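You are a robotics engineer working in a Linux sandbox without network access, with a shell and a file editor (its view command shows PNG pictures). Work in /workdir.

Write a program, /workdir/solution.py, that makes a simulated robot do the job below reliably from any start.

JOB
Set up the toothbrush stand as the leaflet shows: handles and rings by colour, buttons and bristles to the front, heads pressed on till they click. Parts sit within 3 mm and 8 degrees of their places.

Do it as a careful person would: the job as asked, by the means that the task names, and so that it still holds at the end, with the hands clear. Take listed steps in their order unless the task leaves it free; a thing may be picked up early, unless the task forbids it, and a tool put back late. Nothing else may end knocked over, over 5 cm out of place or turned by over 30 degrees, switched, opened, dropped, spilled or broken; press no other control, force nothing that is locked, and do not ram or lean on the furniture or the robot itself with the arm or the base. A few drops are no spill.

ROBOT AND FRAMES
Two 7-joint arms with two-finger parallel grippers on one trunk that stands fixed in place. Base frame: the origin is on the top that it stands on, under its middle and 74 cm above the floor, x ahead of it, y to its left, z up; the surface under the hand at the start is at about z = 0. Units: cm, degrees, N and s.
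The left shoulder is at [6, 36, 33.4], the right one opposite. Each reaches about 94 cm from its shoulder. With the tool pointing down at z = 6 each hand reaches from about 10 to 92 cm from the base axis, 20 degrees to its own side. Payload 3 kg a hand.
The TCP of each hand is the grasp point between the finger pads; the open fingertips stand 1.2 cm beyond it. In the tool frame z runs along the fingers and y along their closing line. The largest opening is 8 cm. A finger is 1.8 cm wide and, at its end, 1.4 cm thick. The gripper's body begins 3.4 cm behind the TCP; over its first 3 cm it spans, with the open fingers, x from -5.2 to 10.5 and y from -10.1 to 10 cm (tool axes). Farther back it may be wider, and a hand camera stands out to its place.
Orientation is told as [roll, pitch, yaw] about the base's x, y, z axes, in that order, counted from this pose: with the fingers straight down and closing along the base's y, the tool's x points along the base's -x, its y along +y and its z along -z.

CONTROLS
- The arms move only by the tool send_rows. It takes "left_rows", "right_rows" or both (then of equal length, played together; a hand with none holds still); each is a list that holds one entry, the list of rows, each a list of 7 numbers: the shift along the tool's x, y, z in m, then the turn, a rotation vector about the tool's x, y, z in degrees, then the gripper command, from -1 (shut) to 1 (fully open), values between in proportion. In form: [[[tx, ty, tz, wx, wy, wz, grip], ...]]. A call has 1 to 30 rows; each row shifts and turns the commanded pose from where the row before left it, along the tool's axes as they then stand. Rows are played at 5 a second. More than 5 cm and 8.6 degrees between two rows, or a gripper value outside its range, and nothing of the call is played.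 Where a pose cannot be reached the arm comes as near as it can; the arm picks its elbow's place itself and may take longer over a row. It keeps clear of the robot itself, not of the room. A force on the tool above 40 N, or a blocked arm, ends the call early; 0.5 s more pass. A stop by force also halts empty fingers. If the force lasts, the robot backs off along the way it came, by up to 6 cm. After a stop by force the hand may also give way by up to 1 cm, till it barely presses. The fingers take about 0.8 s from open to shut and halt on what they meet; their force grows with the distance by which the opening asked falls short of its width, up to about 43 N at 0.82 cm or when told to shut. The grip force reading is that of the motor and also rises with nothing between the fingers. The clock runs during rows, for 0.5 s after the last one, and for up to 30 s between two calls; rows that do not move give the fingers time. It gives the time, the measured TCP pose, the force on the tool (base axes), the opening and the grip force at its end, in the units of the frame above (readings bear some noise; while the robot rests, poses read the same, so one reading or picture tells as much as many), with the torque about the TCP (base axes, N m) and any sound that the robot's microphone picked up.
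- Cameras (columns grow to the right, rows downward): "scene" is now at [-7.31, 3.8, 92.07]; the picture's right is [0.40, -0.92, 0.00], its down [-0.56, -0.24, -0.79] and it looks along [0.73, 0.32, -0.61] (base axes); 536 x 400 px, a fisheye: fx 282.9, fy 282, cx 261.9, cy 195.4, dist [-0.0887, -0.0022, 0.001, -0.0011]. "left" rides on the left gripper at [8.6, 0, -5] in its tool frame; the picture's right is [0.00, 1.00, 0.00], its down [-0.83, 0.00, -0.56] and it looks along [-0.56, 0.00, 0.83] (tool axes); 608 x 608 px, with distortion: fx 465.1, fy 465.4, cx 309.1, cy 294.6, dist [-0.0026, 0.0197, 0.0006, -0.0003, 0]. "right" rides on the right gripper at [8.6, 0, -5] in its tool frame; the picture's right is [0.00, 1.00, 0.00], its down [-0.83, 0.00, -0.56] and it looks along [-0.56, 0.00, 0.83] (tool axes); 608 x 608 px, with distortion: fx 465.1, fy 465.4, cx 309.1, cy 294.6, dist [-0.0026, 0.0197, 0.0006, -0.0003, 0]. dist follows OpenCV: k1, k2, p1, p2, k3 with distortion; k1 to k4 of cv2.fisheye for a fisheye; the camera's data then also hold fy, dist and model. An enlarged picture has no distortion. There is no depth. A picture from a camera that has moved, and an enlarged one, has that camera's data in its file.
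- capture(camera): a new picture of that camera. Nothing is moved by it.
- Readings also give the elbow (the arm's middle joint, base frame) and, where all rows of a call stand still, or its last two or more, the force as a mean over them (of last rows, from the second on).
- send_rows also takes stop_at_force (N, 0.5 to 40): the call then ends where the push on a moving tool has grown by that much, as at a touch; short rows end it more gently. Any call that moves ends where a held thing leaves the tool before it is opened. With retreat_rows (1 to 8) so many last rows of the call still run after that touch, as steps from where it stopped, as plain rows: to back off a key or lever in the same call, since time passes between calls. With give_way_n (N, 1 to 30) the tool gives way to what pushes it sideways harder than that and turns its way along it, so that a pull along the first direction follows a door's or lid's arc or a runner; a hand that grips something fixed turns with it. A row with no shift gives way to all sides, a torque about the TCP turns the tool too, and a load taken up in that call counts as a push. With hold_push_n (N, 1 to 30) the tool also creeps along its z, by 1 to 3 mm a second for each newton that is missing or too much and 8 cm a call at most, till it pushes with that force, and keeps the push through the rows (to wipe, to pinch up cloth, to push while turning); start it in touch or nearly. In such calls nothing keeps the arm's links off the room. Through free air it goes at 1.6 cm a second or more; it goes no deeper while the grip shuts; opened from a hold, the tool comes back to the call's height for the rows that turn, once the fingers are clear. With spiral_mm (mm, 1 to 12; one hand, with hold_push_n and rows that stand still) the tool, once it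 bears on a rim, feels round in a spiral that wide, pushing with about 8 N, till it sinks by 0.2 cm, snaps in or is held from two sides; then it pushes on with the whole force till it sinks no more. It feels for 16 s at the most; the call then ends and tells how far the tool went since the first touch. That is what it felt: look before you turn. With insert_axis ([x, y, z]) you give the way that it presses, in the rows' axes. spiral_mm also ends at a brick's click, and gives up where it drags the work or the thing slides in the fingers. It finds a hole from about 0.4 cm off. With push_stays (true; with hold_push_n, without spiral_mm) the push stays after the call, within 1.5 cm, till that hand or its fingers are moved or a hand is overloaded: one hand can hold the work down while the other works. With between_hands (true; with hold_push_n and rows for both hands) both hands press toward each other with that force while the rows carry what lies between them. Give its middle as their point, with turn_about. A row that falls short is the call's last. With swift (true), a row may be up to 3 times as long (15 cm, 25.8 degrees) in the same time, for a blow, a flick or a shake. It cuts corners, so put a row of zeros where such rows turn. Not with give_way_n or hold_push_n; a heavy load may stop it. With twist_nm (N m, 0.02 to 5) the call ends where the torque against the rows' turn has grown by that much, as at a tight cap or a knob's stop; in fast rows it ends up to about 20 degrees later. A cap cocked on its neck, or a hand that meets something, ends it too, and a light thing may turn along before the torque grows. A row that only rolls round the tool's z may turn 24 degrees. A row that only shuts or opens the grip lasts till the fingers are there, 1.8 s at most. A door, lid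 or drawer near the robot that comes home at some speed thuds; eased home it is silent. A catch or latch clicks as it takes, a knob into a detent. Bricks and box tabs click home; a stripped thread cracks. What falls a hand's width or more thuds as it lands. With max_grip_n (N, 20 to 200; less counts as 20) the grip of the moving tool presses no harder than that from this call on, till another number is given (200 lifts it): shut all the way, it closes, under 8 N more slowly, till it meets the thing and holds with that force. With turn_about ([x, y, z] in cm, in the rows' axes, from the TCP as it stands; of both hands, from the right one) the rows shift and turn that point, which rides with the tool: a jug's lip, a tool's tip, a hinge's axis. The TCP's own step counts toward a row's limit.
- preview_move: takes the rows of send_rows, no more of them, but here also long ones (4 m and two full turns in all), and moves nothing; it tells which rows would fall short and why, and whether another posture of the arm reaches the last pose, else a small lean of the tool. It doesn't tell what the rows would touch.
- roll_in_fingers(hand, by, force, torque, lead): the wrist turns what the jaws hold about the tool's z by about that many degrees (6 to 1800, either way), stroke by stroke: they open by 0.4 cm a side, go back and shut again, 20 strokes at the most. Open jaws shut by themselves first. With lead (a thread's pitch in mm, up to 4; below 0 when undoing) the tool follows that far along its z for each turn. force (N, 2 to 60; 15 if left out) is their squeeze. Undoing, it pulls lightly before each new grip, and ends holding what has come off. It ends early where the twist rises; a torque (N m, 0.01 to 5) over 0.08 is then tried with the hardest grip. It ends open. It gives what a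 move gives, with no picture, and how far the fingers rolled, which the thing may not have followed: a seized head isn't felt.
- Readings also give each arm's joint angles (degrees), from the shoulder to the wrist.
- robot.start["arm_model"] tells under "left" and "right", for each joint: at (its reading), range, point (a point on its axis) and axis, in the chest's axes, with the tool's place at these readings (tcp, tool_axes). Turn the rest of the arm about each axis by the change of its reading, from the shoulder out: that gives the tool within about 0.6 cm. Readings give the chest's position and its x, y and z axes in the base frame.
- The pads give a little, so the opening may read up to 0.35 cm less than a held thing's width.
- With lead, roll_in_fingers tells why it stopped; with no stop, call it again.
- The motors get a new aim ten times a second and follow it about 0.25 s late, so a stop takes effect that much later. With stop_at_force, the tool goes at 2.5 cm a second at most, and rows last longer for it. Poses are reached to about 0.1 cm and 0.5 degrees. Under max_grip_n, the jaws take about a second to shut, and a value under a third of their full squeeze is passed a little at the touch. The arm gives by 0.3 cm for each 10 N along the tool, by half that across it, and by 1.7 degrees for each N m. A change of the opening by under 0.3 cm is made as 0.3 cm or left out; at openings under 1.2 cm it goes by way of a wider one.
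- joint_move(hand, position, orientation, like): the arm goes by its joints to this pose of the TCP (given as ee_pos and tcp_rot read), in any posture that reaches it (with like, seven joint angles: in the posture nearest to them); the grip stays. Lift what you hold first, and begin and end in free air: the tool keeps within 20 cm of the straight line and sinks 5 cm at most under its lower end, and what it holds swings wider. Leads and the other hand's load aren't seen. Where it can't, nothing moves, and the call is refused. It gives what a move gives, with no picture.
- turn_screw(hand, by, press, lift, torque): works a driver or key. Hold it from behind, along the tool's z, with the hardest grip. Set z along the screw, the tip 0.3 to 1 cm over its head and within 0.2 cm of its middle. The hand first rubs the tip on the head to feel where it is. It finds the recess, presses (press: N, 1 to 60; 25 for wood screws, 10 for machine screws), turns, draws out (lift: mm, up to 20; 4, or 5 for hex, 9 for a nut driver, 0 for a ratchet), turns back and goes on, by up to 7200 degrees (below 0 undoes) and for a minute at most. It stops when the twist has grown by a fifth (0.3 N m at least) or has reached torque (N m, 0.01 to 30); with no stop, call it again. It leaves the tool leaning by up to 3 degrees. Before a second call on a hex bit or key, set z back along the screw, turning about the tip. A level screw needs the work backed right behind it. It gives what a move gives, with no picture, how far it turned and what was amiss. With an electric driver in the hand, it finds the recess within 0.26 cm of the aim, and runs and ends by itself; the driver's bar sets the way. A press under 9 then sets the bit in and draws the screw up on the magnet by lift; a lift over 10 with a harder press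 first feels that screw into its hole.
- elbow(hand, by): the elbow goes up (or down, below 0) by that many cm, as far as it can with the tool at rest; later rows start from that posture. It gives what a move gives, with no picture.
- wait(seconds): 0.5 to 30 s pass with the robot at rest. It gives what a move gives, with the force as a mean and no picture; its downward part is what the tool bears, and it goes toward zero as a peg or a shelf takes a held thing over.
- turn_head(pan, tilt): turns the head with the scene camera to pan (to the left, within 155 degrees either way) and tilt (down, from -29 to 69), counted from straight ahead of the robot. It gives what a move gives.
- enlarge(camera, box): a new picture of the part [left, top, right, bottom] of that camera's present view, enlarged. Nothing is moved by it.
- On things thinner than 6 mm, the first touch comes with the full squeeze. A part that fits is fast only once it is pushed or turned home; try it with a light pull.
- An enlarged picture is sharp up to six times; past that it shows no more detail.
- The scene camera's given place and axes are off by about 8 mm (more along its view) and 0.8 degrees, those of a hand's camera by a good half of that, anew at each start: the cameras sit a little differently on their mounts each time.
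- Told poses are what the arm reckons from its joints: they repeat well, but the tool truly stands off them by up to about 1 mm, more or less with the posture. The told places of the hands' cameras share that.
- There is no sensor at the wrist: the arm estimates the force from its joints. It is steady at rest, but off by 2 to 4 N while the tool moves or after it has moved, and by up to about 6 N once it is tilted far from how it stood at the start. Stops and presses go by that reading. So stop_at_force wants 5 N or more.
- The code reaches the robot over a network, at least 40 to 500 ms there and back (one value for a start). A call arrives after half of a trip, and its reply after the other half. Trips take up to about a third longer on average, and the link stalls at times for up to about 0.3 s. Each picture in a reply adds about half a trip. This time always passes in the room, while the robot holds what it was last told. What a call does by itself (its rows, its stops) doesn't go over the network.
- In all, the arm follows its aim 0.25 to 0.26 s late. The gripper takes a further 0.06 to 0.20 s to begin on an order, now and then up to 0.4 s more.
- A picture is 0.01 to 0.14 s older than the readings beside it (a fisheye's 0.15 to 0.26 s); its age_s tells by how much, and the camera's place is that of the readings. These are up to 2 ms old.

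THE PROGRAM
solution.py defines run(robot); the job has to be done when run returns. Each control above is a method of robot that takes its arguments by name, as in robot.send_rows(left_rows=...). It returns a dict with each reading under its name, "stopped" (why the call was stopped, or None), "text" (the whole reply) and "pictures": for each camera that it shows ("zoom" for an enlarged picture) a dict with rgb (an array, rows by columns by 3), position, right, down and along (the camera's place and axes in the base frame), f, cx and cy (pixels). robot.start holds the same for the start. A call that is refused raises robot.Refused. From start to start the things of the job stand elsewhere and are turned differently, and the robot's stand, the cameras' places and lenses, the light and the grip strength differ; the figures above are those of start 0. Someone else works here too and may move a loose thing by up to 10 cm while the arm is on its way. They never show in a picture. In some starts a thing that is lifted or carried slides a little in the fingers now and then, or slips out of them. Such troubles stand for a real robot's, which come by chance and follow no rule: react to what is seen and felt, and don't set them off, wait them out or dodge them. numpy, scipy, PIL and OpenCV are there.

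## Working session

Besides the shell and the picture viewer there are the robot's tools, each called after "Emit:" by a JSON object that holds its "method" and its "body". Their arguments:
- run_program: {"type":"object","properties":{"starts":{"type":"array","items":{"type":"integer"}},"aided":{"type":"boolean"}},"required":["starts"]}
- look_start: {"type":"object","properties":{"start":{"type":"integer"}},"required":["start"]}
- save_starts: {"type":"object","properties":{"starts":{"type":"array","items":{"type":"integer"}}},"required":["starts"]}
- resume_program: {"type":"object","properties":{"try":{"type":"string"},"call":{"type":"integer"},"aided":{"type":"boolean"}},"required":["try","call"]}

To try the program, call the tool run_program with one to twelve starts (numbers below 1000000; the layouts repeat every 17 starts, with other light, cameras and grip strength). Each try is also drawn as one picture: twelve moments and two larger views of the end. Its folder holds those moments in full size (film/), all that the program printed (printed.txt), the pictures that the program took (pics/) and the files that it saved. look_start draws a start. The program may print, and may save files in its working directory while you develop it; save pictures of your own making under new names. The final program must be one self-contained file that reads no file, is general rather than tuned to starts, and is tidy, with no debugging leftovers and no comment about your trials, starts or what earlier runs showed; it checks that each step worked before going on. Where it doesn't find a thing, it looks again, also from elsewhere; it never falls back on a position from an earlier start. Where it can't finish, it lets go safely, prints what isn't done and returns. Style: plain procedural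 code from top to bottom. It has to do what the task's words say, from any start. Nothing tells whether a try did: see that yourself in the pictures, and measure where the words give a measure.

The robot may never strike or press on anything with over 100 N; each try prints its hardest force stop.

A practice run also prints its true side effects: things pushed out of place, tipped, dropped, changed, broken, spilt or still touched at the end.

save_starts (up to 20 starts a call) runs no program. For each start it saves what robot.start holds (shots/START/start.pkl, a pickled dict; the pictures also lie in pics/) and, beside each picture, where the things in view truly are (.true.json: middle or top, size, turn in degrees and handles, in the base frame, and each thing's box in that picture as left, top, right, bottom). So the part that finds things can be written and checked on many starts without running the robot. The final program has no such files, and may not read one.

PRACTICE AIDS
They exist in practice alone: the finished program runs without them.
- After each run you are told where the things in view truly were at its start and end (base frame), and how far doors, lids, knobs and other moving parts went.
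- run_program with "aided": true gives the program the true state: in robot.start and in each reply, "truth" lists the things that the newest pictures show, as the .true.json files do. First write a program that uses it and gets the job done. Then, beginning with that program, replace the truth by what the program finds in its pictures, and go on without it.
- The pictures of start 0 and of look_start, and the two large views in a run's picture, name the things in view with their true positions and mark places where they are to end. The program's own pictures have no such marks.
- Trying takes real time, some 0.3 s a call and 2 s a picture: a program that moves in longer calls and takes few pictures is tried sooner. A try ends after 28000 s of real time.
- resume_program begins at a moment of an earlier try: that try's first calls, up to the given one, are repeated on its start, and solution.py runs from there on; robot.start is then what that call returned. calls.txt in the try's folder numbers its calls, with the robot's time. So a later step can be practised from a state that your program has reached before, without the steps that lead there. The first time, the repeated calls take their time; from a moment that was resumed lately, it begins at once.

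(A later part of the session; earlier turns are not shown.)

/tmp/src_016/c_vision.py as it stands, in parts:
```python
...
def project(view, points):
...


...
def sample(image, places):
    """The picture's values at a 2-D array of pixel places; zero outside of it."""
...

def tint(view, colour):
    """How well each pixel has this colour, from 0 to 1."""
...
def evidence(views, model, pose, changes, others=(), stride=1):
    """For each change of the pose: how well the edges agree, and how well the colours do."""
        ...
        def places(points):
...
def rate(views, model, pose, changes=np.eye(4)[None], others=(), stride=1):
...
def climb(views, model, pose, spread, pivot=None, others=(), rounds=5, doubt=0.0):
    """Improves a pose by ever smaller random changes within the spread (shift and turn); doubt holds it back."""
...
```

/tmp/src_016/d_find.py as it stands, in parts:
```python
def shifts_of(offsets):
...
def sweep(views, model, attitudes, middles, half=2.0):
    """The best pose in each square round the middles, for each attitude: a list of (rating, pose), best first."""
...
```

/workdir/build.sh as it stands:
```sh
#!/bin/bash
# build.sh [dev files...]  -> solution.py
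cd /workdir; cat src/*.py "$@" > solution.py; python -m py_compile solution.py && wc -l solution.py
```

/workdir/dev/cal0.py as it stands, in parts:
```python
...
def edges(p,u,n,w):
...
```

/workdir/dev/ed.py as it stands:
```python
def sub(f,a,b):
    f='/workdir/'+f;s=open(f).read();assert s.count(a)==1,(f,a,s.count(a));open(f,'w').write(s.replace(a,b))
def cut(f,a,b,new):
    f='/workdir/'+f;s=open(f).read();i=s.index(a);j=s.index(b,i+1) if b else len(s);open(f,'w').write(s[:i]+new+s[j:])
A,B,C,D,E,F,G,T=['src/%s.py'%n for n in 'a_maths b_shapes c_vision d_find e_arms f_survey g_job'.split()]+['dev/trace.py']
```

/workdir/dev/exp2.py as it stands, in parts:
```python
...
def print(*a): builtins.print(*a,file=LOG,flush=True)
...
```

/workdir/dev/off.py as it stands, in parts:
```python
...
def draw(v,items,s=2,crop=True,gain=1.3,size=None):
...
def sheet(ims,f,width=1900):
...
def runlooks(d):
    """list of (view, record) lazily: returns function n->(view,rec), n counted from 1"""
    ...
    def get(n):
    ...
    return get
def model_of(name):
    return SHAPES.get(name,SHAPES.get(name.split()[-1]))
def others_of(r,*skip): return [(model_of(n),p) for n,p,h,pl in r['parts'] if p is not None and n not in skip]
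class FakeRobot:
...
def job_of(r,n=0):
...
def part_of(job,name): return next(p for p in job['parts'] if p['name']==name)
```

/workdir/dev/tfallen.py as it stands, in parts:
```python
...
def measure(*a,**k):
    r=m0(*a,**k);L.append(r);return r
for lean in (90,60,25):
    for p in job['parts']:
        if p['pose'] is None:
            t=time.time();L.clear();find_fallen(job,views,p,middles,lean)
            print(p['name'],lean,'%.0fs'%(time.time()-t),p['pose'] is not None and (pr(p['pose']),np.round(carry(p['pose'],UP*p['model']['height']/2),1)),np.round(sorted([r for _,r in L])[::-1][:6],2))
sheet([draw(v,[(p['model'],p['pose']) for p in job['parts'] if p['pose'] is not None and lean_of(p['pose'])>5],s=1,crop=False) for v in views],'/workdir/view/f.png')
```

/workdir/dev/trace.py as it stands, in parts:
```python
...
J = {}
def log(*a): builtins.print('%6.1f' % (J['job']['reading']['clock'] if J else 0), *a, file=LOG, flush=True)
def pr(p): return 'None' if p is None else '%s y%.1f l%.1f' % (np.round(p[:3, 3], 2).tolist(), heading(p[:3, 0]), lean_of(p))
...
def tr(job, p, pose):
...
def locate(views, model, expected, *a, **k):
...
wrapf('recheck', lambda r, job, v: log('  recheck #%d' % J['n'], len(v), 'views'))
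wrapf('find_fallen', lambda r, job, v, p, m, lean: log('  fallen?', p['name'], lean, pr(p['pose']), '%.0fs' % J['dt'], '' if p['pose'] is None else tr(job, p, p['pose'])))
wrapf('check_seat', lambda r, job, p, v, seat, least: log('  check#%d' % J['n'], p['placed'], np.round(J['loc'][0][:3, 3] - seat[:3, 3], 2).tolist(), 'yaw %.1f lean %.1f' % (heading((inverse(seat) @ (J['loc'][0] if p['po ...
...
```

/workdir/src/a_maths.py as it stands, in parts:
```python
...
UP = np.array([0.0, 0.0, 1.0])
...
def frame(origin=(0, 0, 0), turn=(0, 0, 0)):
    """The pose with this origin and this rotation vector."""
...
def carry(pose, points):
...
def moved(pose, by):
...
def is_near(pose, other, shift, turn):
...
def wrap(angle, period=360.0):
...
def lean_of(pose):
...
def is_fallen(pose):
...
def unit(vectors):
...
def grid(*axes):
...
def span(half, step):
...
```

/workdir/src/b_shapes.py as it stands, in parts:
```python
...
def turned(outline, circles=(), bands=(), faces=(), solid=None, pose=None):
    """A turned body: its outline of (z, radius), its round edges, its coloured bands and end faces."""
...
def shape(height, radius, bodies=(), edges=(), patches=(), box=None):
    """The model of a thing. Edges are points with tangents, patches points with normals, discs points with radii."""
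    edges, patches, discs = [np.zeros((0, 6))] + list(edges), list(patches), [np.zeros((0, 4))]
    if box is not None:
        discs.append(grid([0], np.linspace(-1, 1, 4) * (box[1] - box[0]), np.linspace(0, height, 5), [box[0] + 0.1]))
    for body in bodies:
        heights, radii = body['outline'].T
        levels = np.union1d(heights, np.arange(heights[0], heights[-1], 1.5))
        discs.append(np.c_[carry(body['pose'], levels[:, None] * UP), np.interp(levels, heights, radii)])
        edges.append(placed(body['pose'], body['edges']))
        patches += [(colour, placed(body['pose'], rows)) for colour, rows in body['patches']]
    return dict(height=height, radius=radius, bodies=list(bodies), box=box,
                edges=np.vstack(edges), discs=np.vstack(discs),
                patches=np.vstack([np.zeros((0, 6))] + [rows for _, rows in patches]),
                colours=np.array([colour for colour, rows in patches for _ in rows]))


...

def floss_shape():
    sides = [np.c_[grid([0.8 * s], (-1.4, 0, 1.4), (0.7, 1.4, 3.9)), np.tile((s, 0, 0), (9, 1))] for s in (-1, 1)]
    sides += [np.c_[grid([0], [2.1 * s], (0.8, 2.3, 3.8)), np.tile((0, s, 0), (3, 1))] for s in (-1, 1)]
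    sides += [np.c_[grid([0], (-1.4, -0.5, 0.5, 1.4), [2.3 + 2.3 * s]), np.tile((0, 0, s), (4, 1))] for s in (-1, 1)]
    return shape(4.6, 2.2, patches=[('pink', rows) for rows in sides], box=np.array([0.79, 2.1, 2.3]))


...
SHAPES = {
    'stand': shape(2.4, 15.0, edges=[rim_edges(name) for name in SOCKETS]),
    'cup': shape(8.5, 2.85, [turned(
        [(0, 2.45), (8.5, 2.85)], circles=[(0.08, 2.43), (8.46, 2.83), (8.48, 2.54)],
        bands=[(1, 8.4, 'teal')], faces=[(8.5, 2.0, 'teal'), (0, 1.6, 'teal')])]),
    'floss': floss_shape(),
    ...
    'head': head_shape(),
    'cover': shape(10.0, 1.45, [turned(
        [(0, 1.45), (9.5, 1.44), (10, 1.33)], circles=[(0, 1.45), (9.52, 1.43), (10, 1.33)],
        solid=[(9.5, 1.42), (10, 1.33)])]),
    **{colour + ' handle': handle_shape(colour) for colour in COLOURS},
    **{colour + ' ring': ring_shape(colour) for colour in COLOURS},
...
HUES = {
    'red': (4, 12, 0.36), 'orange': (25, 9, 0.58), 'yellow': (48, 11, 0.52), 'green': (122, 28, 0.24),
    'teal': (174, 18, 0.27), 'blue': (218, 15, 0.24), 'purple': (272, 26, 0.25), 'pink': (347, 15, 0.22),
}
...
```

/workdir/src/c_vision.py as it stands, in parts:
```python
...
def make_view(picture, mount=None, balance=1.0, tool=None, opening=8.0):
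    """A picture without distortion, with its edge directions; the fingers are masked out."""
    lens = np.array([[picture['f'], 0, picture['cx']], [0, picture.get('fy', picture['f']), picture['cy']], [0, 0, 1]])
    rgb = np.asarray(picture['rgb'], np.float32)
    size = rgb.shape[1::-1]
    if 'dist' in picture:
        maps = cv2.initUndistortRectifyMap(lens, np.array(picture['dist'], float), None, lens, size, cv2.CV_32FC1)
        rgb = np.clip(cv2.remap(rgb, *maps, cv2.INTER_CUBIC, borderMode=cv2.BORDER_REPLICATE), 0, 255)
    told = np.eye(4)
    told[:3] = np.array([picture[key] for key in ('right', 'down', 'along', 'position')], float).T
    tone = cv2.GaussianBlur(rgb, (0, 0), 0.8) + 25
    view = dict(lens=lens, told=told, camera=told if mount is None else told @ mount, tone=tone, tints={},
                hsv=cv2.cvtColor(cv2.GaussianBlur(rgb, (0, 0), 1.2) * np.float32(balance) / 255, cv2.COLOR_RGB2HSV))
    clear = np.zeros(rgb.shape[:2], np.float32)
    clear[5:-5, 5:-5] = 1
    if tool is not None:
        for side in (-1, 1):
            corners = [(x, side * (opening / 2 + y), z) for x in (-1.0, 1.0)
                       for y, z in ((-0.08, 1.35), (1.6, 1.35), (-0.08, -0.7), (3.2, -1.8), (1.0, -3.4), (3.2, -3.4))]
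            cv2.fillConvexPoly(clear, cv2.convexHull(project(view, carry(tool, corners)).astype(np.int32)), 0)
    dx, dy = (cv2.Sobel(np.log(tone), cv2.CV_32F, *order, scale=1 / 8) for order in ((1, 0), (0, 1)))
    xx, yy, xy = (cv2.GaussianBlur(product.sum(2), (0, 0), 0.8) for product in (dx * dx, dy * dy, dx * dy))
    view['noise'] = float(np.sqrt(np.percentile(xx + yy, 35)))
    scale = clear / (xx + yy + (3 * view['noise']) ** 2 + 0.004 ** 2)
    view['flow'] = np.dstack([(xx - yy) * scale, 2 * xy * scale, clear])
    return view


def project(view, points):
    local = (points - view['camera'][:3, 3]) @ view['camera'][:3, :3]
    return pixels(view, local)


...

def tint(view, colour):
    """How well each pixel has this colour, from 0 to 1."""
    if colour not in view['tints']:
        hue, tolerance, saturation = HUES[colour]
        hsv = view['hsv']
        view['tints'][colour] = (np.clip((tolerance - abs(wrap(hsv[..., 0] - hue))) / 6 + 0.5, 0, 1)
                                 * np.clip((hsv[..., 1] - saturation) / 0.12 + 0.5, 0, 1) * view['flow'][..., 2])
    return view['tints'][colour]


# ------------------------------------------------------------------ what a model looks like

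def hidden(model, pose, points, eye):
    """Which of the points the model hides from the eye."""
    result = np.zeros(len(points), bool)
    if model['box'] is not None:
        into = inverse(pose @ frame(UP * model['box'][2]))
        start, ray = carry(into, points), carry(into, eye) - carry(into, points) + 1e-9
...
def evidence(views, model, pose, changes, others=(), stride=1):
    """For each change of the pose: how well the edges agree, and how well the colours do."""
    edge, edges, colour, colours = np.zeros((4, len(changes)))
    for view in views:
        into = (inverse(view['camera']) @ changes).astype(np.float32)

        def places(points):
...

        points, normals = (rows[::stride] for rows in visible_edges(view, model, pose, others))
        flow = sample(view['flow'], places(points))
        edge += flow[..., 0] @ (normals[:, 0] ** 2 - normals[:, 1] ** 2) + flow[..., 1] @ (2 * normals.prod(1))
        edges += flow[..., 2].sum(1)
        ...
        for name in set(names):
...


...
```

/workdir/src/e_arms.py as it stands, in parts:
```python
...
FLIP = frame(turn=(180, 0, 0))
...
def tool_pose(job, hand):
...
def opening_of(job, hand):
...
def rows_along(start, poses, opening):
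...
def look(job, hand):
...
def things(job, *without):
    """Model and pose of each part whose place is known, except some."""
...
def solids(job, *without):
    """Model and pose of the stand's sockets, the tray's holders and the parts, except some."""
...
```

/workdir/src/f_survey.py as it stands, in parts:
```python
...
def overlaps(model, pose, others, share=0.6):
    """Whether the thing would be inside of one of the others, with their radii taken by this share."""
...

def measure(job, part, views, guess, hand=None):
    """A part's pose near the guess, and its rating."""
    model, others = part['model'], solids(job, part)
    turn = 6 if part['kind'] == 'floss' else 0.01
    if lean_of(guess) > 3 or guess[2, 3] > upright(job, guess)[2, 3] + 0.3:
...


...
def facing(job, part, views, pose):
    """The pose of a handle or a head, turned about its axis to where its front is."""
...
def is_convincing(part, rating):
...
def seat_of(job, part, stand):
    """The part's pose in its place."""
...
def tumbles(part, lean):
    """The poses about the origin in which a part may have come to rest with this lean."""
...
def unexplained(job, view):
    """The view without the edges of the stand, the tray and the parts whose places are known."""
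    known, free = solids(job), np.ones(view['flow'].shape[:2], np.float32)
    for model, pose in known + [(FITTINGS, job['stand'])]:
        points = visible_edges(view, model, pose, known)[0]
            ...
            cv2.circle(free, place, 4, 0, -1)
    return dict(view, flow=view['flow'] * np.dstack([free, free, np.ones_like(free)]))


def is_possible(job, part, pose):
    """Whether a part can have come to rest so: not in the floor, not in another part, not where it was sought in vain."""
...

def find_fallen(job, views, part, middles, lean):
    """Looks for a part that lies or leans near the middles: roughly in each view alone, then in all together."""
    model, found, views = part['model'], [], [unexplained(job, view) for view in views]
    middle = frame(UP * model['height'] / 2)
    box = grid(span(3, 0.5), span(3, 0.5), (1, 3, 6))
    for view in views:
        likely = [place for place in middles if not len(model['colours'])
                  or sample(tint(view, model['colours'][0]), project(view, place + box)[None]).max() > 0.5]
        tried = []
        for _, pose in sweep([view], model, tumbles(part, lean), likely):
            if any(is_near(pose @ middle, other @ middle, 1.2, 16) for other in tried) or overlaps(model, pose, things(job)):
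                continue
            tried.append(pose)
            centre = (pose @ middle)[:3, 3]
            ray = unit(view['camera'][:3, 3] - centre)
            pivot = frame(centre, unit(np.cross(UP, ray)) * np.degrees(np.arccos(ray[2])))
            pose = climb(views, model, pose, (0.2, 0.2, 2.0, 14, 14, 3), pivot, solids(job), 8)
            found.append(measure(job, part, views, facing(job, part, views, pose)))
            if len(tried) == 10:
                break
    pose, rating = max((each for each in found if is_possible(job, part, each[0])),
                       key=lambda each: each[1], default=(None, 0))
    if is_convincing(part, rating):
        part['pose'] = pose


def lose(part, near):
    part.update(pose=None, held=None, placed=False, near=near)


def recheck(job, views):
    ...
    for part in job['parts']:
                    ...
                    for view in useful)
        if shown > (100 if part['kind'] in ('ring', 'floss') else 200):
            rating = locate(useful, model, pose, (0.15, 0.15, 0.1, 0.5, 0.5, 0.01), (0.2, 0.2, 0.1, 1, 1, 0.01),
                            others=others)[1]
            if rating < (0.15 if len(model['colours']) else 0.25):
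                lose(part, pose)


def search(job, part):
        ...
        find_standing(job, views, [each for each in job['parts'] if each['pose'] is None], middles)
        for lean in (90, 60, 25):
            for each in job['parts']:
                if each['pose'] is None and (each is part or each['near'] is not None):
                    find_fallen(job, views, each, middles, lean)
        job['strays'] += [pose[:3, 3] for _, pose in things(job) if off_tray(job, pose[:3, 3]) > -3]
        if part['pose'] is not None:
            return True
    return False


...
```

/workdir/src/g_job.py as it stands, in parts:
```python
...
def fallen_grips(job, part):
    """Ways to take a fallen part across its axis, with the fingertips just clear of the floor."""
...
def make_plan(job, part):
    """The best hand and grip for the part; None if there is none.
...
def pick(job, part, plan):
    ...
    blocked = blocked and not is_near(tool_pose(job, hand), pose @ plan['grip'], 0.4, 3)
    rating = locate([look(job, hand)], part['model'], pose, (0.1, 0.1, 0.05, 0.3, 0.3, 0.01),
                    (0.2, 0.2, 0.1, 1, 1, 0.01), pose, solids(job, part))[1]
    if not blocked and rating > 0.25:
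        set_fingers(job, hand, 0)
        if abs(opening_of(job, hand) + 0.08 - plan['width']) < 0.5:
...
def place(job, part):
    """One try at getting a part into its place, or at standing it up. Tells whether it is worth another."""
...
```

View /workdir/view/f.png

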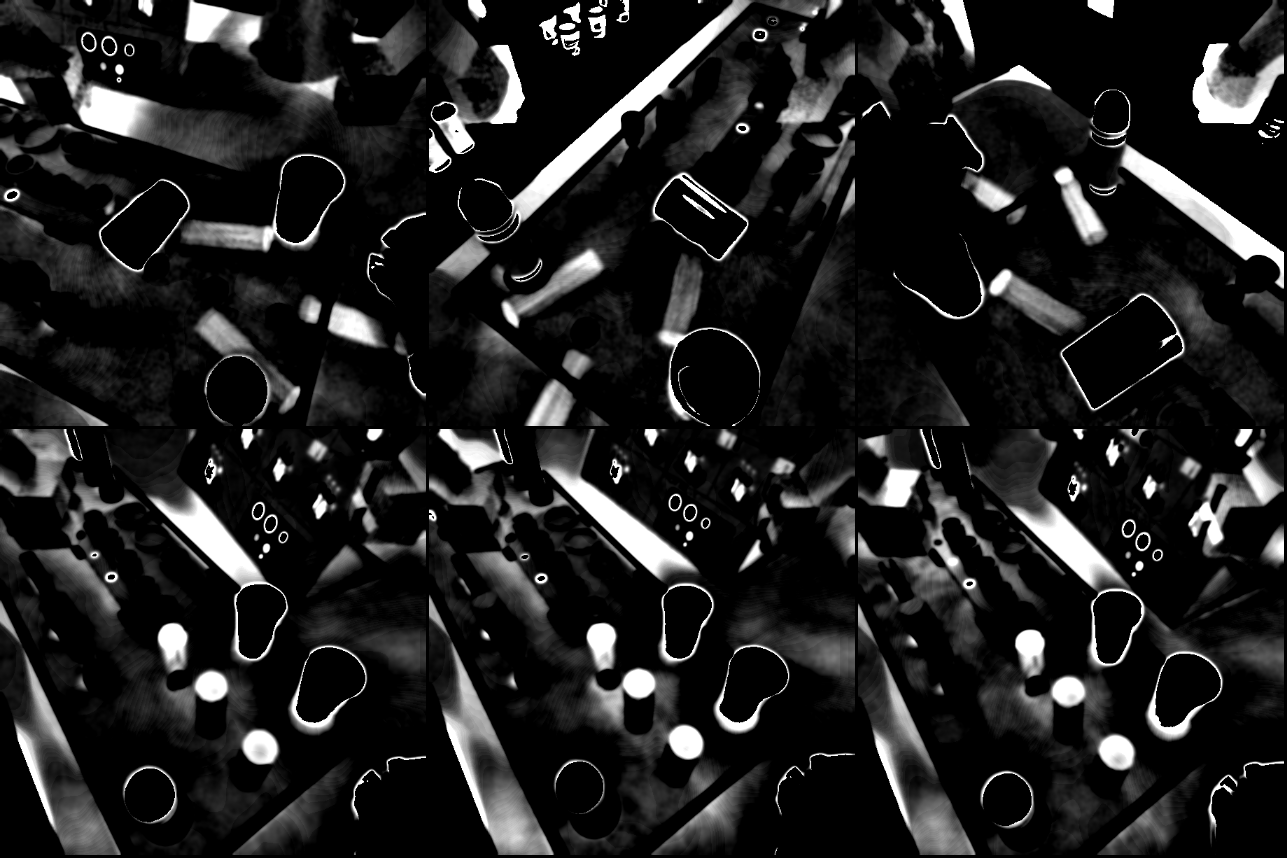

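```bash
cd /workdir; cat > /tmp/e.py <<'E'
exec(open('/workdir/dev/ed.py').read())
sub(B,"""    'cover': shape(10.0, 1.45, [turned(
        [(0, 1.45), (9.5, 1.44), (10, 1.33)], circles=[(0, 1.45), (9.52, 1.43), (10, 1.33)],
        solid=[(9.5, 1.42), (10, 1.33)])]),
""","""    'cover': cover_shape([]),
    'fallen cover': cover_shape([(1, 10, 'clear')]),
""")
sub(B,"def floss_shape():","""def cover_shape(bands):
    return shape(10.0, 1.45, [turned([(0, 1.45), (9.5, 1.44), (10, 1.33)], [(0, 1.45), (9.52, 1.43), (10, 1.33)], bands,
                                     solid=[(9.5, 1.42), (10, 1.33)])])


def floss_shape():""")
cut(C,"def tint(view","# ------------------------------------------------------------------ what a model",'''def tint(view, colour):
    """How well each pixel has this colour, from 0 to 1. Clear plastic is a little bluer than what is round it."""
    if colour not in view['tints']:
        hsv = view['hsv']
        if colour == 'clear':
            blue = cv2.GaussianBlur(np.log((view['tone'][..., 2] - 15) / (view['tone'][..., 0] - 15)), (0, 0), 2)
            blue = np.clip(128 + 200 * blue, 0, 255)
            match = np.clip((blue - cv2.medianBlur(blue.astype(np.uint8), 131) - 3) / 8, 0, 1) * (hsv[..., 1] < 0.3)
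        else:
            hue, tolerance, saturation = HUES[colour]
            match = (np.clip((tolerance - abs(wrap(hsv[..., 0] - hue))) / 6 + 0.5, 0, 1)
                     * np.clip((hsv[..., 1] - saturation) / 0.12 + 0.5, 0, 1))
        view['tints'][colour] = match * view['flow'][..., 2]
    return view['tints'][colour]


''')
cut(F,"def find_fallen(","def lose(",'''def find_fallen(job, views, part, middles, lean):
    """The pose and rating of a part that lies or leans near the middles: sought in each view, then fitted in all."""
    part = dict(part, model=SHAPES.get('fallen ' + part['kind'], part['model']))
    model, found, views = part['model'], [], [unexplained(job, view) for view in views]
    middle = frame(UP * model['height'] / 2)
    box = grid(span(3, 0.5), span(3, 0.5), (1, 3, 6))
    for view in views:
        likely = [place for place in middles if not len(model['colours'])
                  or sample(tint(view, model['colours'][0]), project(view, place + box)[None]).max() > 0.5]
        tried = []
        for _, pose in sweep([view], model, tumbles(part, lean), likely):
            if any(is_near(pose @ middle, other @ middle, 1.2, 16) for other in tried) or overlaps(model, pose, things(job)):
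                continue
            tried.append(pose)
            centre = (pose @ middle)[:3, 3]
            ray = unit(view['camera'][:3, 3] - centre)
            pivot = frame(centre, unit(np.cross(UP, ray)) * np.degrees(np.arccos(ray[2])))
            pose = climb(views, model, pose, (0.2, 0.2, 2.0, 14, 14, 3), pivot, solids(job), 8)
            for end in (np.eye(4), middle @ middle @ FLIP):
                found.append(measure(job, part, views, facing(job, part, views, pose @ end)))
            if len(tried) == 10:
                break
    return max((each for each in found if is_possible(job, part, each[0])), key=lambda each: each[1], default=(None, 0))


''')
sub(F,"""        for lean in (90, 60, 25):
            for each in job['parts']:
                if each['pose'] is None and (each is part or each['near'] is not None):
                    find_fallen(job, views, each, middles, lean)
""","""        for each in job['parts']:
            if each['pose'] is None and (each is part or each['near'] is not None):
                pose, rating = max((find_fallen(job, views, each, middles, lean) for lean in (90, 60, 25)),
                                   key=lambda found: found[1])
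                each['pose'] = pose if is_convincing(each, rating) else None
""")
sub(T,"log('  fallen?', p['name'], lean, pr(p['pose']), '%.0fs' % J['dt'], '' if p['pose'] is None else tr(job, p, p['pose'])))","log('  fallen?', p['name'], lean, pr(r[0]), '%.2f %.0fs' % (r[1], J['dt']), '' if r[0] is None else tr(job, p, r[0])))")
sub('dev/tfallen.py',"""for lean in (90,60,25):
    for p in job['parts']:
        if p['pose'] is None:
            t=time.time();L.clear();find_fallen(job,views,p,middles,lean)
""","""for p in job['parts']:
    best=0.33
    if p['pose'] is None:
        for lean in (90,60,25):
            t=time.time();L.clear();old=p['pose'];p['pose']=None;P,r=find_fallen(job,views,p,middles,lean);p['pose']=P
""")
sub('dev/tfallen.py',"[::-1][:6],2))\n","[::-1][:6],2),'%.2f'%r)\n            if r>best: best=r\n            else: p['pose']=old\n")
E
python /tmp/e.py; python dev/tfallen.py runs/016_start10 30 3 | tail -n +6
```

```text
first cup 90 37s ('[45.19, 31.06, 3.31] yaw -159.0 lean 86.7', array([49.4, 30.5,  3.6])) [0.64 0.63 0.63 0.63 0.62 0.61] 0.64
first cup 60 23s ('[45.2, 31.14, 3.36] yaw 104.8 lean 87.6', array([49.4, 30.5,  3.5])) [0.63 0.61 0.6  0.44 0.43 0.38] 0.63
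first cup 25 24s ('[49.91, 33.88, 9.16] yaw -63.2 lean 142.6', array([51. , 31.5,  5.8])) [0.29 0.24 0.23 0.23 0.23 0.23] 0.24
red cover 90 48s ('[51.41, 48.29, 2.82] yaw 65.1 lean 98.2', array([50.7, 53.2,  2.1])) [0.45 0.45 0.45 0.43 0.38 0.38] 0.45
red cover 60 31s ('[50.5, 48.54, 4.74] yaw 82.4 lean 109.8', array([50.3, 53.2,  3. ])) [0.33 0.26 0.24 0.23 0.23 0.22] 0.33
red cover 25 31s ('[48.37, 49.17, 10.29] yaw 25.3 lean 151.0', array([49.7, 51.2,  5.9])) [0.18 0.16 0.15 0.14 0.14 0.14] 0.18
green cover 90 49s ('[48.48, 33.54, 2.4] yaw 16.9 lean 89.8', array([46.9, 38.3,  2.4])) [0.38 0.38 0.37 0.37 0.28 0.28] 0.38
green cover 60 33s ('[67.01, 37.21, 2.83] yaw -54.6 lean 100.7', array([67.9, 32.4,  1.9])) [0.24 0.24 0.23 0.22 0.22 0.21] 0.19
green cover 25 35s ('[43.73, 26.3, 2.83] yaw 6.2 lean 36.7', array([41.2, 24.7,  6.8])) [0.13 0.1  0.1  0.1  0.1  0.1 ] 0.10
blue cover 90 54s ('[68.27, 35.68, 1.46] yaw 64.6 lean 88.3', array([68.2, 30.7,  1.6])) [0.28 0.27 0.26 0.26 0.25 0.25] 0.28
blue cover 60 34s ('[67.01, 37.21, 2.83] yaw -54.6 lean 100.7', array([67.9, 32.4,  1.9])) [0.24 0.24 0.23 0.22 0.22 0.21] 0.19
blue cover 25 37s ('[43.73, 26.3, 2.83] yaw 6.2 lean 36.7', array([41.2, 24.7,  6.8])) [0.13 0.1  0.1  0.1  0.1  0.1 ] 0.10
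```

```bash
cd /workdir; python - <<'E'
exec(open('/workdir/dev/off.py').read())
g=runlooks('runs/016_start10');views=[g(n)[0] for n in (28,29,30)];job=job_of(g(30)[1]);p=part_of(job,'red cover')
for q in job['parts'][-3:]+job['parts'][:1]: q['pose']=None
m=SHAPES['fallen cover'];p=dict(p,model=m);U=[unexplained(job,v) for v in views]
c=np.array([57.6,45,.9])
R=[(rate(U,m,moved(a,c),others=solids(job))[0],moved(a,c)) for a in tumbles(p,90)];r,P=max(R,key=lambda e:e[0]);print(r,pr(P))
P,r=measure(job,p,U,P);print(pr(P),r,evidence(U,m,P,np.eye(4)[None],solids(job)),evidence(views,m,P,np.eye(4)[None],solids(job)),is_possible(job,p,P),[overlaps(m,P,[t]) for t in things(job)])
for v in U:
    print(evidence([v],m,P,np.eye(4)[None]),evidence([v],m,P,np.eye(4)[None],solids(job)))
sheet([draw(v,[(m,P,solids(job))],size=500) for v in views],'view/f.png')
E
```

```text
0.19789076011751477 [55.89, 40.3, 2.35] yaw -110.0 lean 90.0
[55.92, 40.16, 2.45] yaw 70.3 lean 90.1 0.25801812128042617 (array([0.25801812]), array([0.66967635])) (array([0.34944246]), array([0.66967635])) True [False, False, False, False, False, False, False, False, False, False, False, False, False, False]
(array([0.18430098]), array([0.45994277])) (array([0.20853994]), array([0.54652023]))
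(array([0.31552206]), array([0.58880755])) (array([0.31552206]), array([0.58880755]))
(array([0.21472365]), array([0.9079068])) (array([0.21472365]), array([0.9079068]))
```

View /workdir/view/f.png

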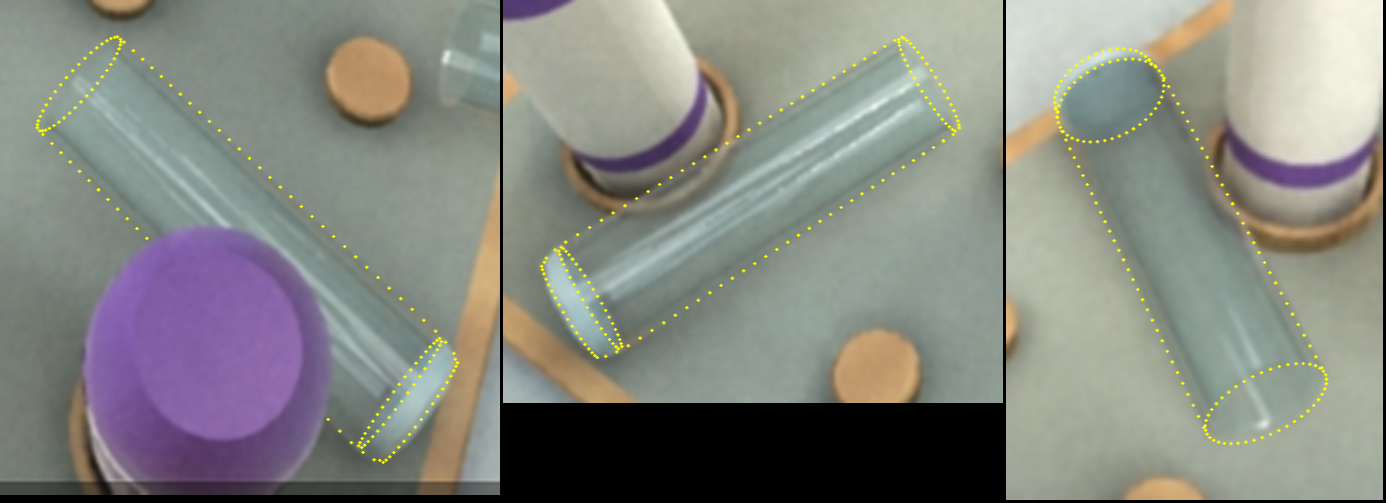

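```bash
cd /workdir; cat > /tmp/e.py <<'E'
exec(open('/workdir/dev/ed.py').read())
cut(C,"    dx, dy = (cv2.Sobel(np.log(tone)","def project(",'''    view['flow'], view['noise'] = edge_flow(np.log(tone), clear, 0.004)
    return view


def edge_flow(image, clear, faintest):
    """For each pixel: its edge's direction at twice the angle, sized by how distinct it is, and whether it counts."""
    dx, dy = (np.atleast_3d(cv2.Sobel(image, cv2.CV_32F, *order, scale=1 / 8)) for order in ((1, 0), (0, 1)))
    xx, yy, xy = (cv2.GaussianBlur(product.sum(2), (0, 0), 0.8) for product in (dx * dx, dy * dy, dx * dy))
    noise = float(np.sqrt(np.percentile(xx + yy, 35)))
    scale = clear / (xx + yy + (3 * noise) ** 2 + faintest ** 2)
    return np.dstack([(xx - yy) * scale, 2 * xy * scale, clear]), noise


''')
cut(C,"def tint(view","# ------------------------------------------------------------------ what a model",'''def blueness(view):
    """How much bluer each pale pixel is than what is round it; clear plastic has about 1."""
    blue = cv2.GaussianBlur(np.log((view['tone'][..., 2] - 15) / (view['tone'][..., 0] - 15)), (0, 0), 2)
    blue = np.clip(128 + 200 * blue, 0, 255)
    return (blue - cv2.medianBlur(blue.astype(np.uint8), 131)) / 12


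def tint(view, colour):
    """How well each pixel has this colour, from 0 to 1."""
    if colour not in view['tints']:
        hsv = view['hsv']
        if colour == 'clear':
            match = np.clip(1.5 * blueness(view) - 0.4, 0, 1) * (hsv[..., 1] < 0.3)
        else:
            hue, tolerance, saturation = HUES[colour]
            match = (np.clip((tolerance - abs(wrap(hsv[..., 0] - hue))) / 6 + 0.5, 0, 1)
                     * np.clip((hsv[..., 1] - saturation) / 0.12 + 0.5, 0, 1))
        view['tints'][colour] = match * view['flow'][..., 2]
    return view['tints'][colour]


def for_clear_plastic(view):
    """The view with the edges of blueness added, which show a clear thing that lies on a plain ground."""
    flow = edge_flow(np.clip(blueness(view), -0.3, 1.5), view['flow'][..., 2], 0.05)[0]
    return dict(view, flow=(view['flow'] + flow) * np.float32((0.6, 0.6, 0.5)))


''')
sub(F,"def measure(job, part","""def fallen_looks(part, views):
    \"\"\"The part and the views in the form in which it is best told when it has fallen.\"\"\"
    if part['kind'] != 'cover':
        return part['model'], views
    return SHAPES['fallen cover'], [for_clear_plastic(view) for view in views]


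def measure(job, part""")
E
python /tmp/e.py; python - <<'E'
exec(open('/workdir/dev/off.py').read())
g=runlooks('runs/016_start10');views=[g(n)[0] for n in (28,29,30)];job=job_of(g(30)[1]);p=part_of(job,'red cover')
for q in job['parts'][-3:]+job['parts'][:1]: q['pose']=None
m,V=fallen_looks(p,views);p=dict(p,model=m);U=[unexplained(job,v) for v in V]
for c in ([57.6,45,.9],[46.9,38.3,.9],[50.7,53.2,.6],[68.2,30.7,0],[67.9,32.4,0.3],[42.4,21.6,2.3]):
  R=[(rate(U,m,moved(a,c),others=solids(job))[0],moved(a,c)) for a in tumbles(p,90)];r,P=max(R,key=lambda e:e[0])
  P=climb(U,m,P,(.5,.5,.5,8,8,8),frame(carry(P,5*UP)),solids(job),8)
  P,r=measure(job,p,U,P);print(c,pr(P),'%.2f flip %.2f'%(r,measure(job,p,U,P@frame(10*UP)@FLIP)[1]),np.round(np.ravel(evidence(U,m,P,np.eye(4)[None],solids(job))),2),np.round(np.ravel(evidence(V,m,P,np.eye(4)[None],solids(job))),2))
E
```

```text
[57.6, 45, 0.9] [55.92, 40.16, 2.46] yaw -17.1 lean 90.3 0.37 flip 0.27 [0.37 0.62] [0.47 0.62]
[46.9, 38.3, 0.9] [48.48, 33.54, 2.37] yaw 14.0 lean 89.7 0.47 flip 0.37 [0.47 0.57] [0.47 0.57]
[50.7, 53.2, 0.6] [51.41, 48.3, 2.81] yaw 136.4 lean 98.2 0.49 flip 0.33 [0.49 0.56] [0.5  0.56]
[68.2, 30.7, 0] [68.22, 35.35, 1.56] yaw 7.8 lean 89.3 0.37 flip 0.36 [0.37 0.76] [0.42 0.76]
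[67.9, 32.4, 0.3] [67.97, 37.51, 1.8] yaw -174.6 lean 90.5 0.27 flip 0.33 [0.27 0.81] [0.41 0.81]
[42.4, 21.6, 2.3] [47.23, 19.48, 5.05] yaw -158.6 lean 100.8 0.01 flip 0.00 [0.04 0.12] [0.07 0.12]
```

```bash
cd /workdir; cat > /tmp/e.py <<'E'
exec(open('/workdir/dev/ed.py').read())
cut(C,"def for_clear_plastic(","# ------------------------------------------------------------------ what a model",'''def flow_for(view, model):
    """The view's edges. For a model of clear plastic, whose outline is faint, the edges of blueness are added."""
    if 'clear' not in model['colours']:
        return view['flow']
    if 'blue flow' not in view:
        view['blue flow'] = view['flow'].copy()
        view['blue flow'][..., :2] += edge_flow(np.clip(blueness(view), -0.3, 1.5), view['free'], 0.05)[0][..., :2]
        view['blue flow'][..., :2] *= 0.6
    return view['blue flow']


''')
sub(C,"""    view['flow'], view['noise'] = edge_flow(np.log(tone), clear, 0.004)
    return view
""","""    flow, noise = edge_flow(np.log(tone), clear, 0.004)
    return dict(view, flow=flow, noise=noise, free=clear)
""")
sub(C,"flow = sample(view['flow'], places(points))","flow = sample(flow_for(view, model), places(points))")
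sub(B,"colours=np.array([colour for colour, rows in patches for _ in rows]))","colours=np.array([colour for colour, rows in patches for _ in rows], str))")
cut(F,"def fallen_looks(","def measure(",'''def model_of(part, fallen):
    return SHAPES['fallen cover'] if fallen and part['kind'] == 'cover' else part['model']


def presence(job, part, views):
    """The rating of a part right where it is thought to be."""
    return locate(views, model_of(part, is_fallen(part['pose'])), part['pose'], (0.1, 0.1, 0.05, 0.3, 0.3, 0.01),
                  (0.2, 0.2, 0.1, 1, 1, 0.01), part['pose'], solids(job, part))[1]


''')
sub(F,"""    model, others = part['model'], solids(job, part)
    turn = 6 if""","""    model, others = model_of(part, is_fallen(guess)), solids(job, part)
    turn = 6 if""")
sub(F,"""    known, free = solids(job), np.ones(view['flow'].shape[:2], np.float32)
""","""    known, free = solids(job), view['free'].copy()
""")
sub(F,"return dict(view, flow=view['flow'] * np.dstack([free, free, np.ones_like(free)]))","""return dict({key: value for key, value in view.items() if key != 'blue flow'},
                free=free, flow=view['flow'] * np.dstack([free, free, view['free']]))""")
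sub(F,"""    part = dict(part, model=SHAPES.get('fallen ' + part['kind'], part['model']))
    model, found, views = part['model'], [], [unexplained(job, view) for view in views]
""","""    model, found, views = model_of(part, True), [], [unexplained(job, view) for view in views]
""")
sub(F,"""            for end in (np.eye(4), middle @ middle @ FLIP):
                found.append(measure(job, part, views, facing(job, part, views, pose @ end)))
            if len(tried) == 10:
                break
    return max((each for each in found if is_possible(job, part, each[0])), key=lambda each: each[1], default=(None, 0))
""","""            for end in (np.eye(4), middle @ middle @ FLIP):
                found.append(measure(job, part, views, facing(job, part, views, pose @ end)))
            if len(tried) == 10:
                break
    for pose, rating in sorted(found, key=lambda each: -each[1]):
        slid = rate(views, model, pose, shifts_of(np.outer((-1.5, 1.5), pose[:3, 2])), solids(job))
        if slid.min() < 0.75 * rating and is_possible(job, part, pose):
            return pose, rating
    return None, 0
""")
sub(F,"""        if shown > (100 if part['kind'] in ('ring', 'floss') else 200):
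            rating = locate(useful, model, pose, (0.15, 0.15, 0.1, 0.5, 0.5, 0.01), (0.2, 0.2, 0.1, 1, 1, 0.01),
                            others=others)[1]
            if rating < (0.15 if len(model['colours']) else 0.25):
                lose(part, pose)
""","""        if shown > (100 if part['kind'] in ('ring', 'floss') else 200):
            if presence(job, part, useful) < (0.15 if len(model['colours']) else 0.25):
                lose(part, pose)
""")
sub(G,"""    rating = locate([look(job, hand)], part['model'], pose, (0.1, 0.1, 0.05, 0.3, 0.3, 0.01),
                    (0.2, 0.2, 0.1, 1, 1, 0.01), pose, solids(job, part))[1]
    if not blocked and rating > 0.25:
""","""    if not blocked and presence(job, part, [look(job, hand)]) > 0.25:
""")
sub('dev/off.py',"def model_of(name):","def model_named(name):")
sub('dev/off.py',"[(model_of(n),p)","[(model_named(n),p)")
E
python /tmp/e.py; python dev/tfallen.py runs/016_start10 30 3 | tail -n +6 | grep " 90 "
cat > dev/drop.py <<'E'


# ---- practice only: drops parts on purpose, and goes on after failures
_play2 = play
DROP = {}
def play(job, hand, poses, **o):
    if not DROP:
        rng = np.random.default_rng(abs(hash(tuple(job['robot'].start['right_ee_pos']) + tuple(job['robot'].start['left_ee_pos']) + (SALT,))) % 2 ** 32)
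        names = [p['name'] for p in job['parts'] if p['kind'] in DROP_KINDS]
        DROP.update(rng=rng, left={n: rng.integers(1, 34) for n in rng.choice(names, min(DROP_COUNT, len(names)), replace=False)})
        log('drops', {str(k): int(v) for k, v in DROP['left'].items()})
    part = next((p for p in job['parts'] if p['held'] is not None and p['name'] in DROP['left']), None)
    if part is None or hand != job['hand'] or job['opening'][hand] > 0:
        return _play2(job, hand, poses, **o)
    k = DROP['left'][part['name']]
    if k >= len(poses) or 'hold_push_n' in o:
        DROP['left'][part['name']] -= len(poses) if 'hold_push_n' not in o else 0
        return _play2(job, hand, poses, **o)
    del DROP['left'][part['name']]
    stretch = poses[max(k - 24, 0):k + 3]
    if k > 24: _play2(job, hand, poses[:k - 24], **o)
    rows = rows_along(job['aim'][hand], stretch, 0)
    for r in rows[-3:]: r[6] = float(np.clip((opening_of(job, hand) + 0.8) / 4 - 1, -1, 1))
    job['reading'] = job['robot'].send_rows(**{hand + '_rows': [rows]})
    job['aim'][hand] = tool_pose(job, hand) if job['reading']['stopped'] else stretch[-1]
    _play2(job, hand, [job['aim'][hand]] * 6)
    _play2(job, hand, [job['aim'][hand]] * 4)
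    log('  DROP', part['name'], 'at', np.round(tool_pose(job, hand)[:3, 3], 1).tolist(), 'w', opening_of(job, hand))
    return 'the held thing left the tool'
def set_up(job):
    for part in job['parts']:
        if all(p['placed'] for p in job['parts'][:job['parts'].index(part)] if p['socket'] == part['socket']):
            for part['tries'] in range(7):
                if part['placed'] or not place(job, part): break
            if not part['placed']: log('GAVE UP', part['name'])
E
sed -i "s/job\['parts'\]\[:job\['parts'\].index(part)\]/job['parts'][:[p['name'] for p in job['parts']].index(part['name'])]/" dev/drop.py
printf "SALT=1\nDROP_COUNT=4\nDROP_KINDS=list(KINDS)\n" > /tmp/cfg.py; ./build.sh dev/trace.py /tmp/cfg.py dev/drop.py
```

```text
first cup 90 40s ('[45.19, 31.06, 3.31] yaw -159.0 lean 86.7', array([49.4, 30.5,  3.6])) [0.64 0.63 0.63 0.63 0.62 0.61] 0.64
red cover 90 50s ('[51.41, 48.3, 2.8] yaw 115.8 lean 98.1', array([50.7, 53.2,  2.1])) [0.49 0.49 0.48 0.47 0.47 0.47] 0.49
green cover 90 52s ('[48.47, 33.55, 2.47] yaw 20.1 lean 90.4', array([46.9, 38.3,  2.4])) [0.47 0.47 0.47 0.46 0.46 0.37] 0.47
blue cover 90 53s ('[55.92, 40.15, 2.45] yaw 157.6 lean 90.2', array([57.6, 44.9,  2.4])) [0.37 0.37 0.37 0.34 0.34 0.33] 0.37
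1777 solution.py
```

```bash
cd /workdir; cat > /tmp/t.py <<'E'
exec(open('/workdir/dev/off.py').read())
g=runlooks('runs/016_start10');job=job_of(g(30)[1],10)
def P(o,c):
    z=unit(np.array(c)-o);return frame(o,unit(np.cross(UP,z))*np.degrees(np.arccos(z[2])))
for n,o,c in (('first cup',[45.19,31.06,3.31],[49.4,30.5,3.55]),('red cover',[51.41,48.3,2.8],[50.7,53.2,2.1]),('green cover',[48.47,33.55,2.4],[46.9,38.3,2.4]),('blue cover',[55.92,40.15,2.4],[57.6,44.9,2.4])): part_of(job,n)['pose']=P(o,c)
job['strays']=[np.array([51.41,48.3,2.8])]
in_reach=lambda *a:True
for n in ('first cup','red cover','green cover','blue cover'):
    p=part_of(job,n);t=time.time();L=fallen_grips(job,p);plan=make_plan(job,p)
    print(n,len(L),'%.0fs'%(time.time()-t),plan and (plan['hand'],np.round(plan['grip'][:3,3],2),round(180-lean_of(plan['grip'])),pr(plan['spot'])))
    if n=='first cup':
        for q in job['parts'][:15]: q['pose']=seat_of(job,q,job['stand']);q['placed']=True
E
python /tmp/t.py
```

```text
first cup 22 3s ('left', array([-0.11,  0.01,  7.61]), 70, '[65.88, 1.91, 3.74] yaw -62.7 lean 90.0')
red cover 14 2s ('left', array([0., 0., 8.]), 85, '[67.02, 16.86, 2.34] yaw 100.3 lean 90.0')
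green cover 84 2s ('left', array([ 0.01, -0.03,  8.  ]), 75, '[46.1, 35.96, 0.89] yaw 71.7 lean 0.0')
blue cover 0 2s None
```

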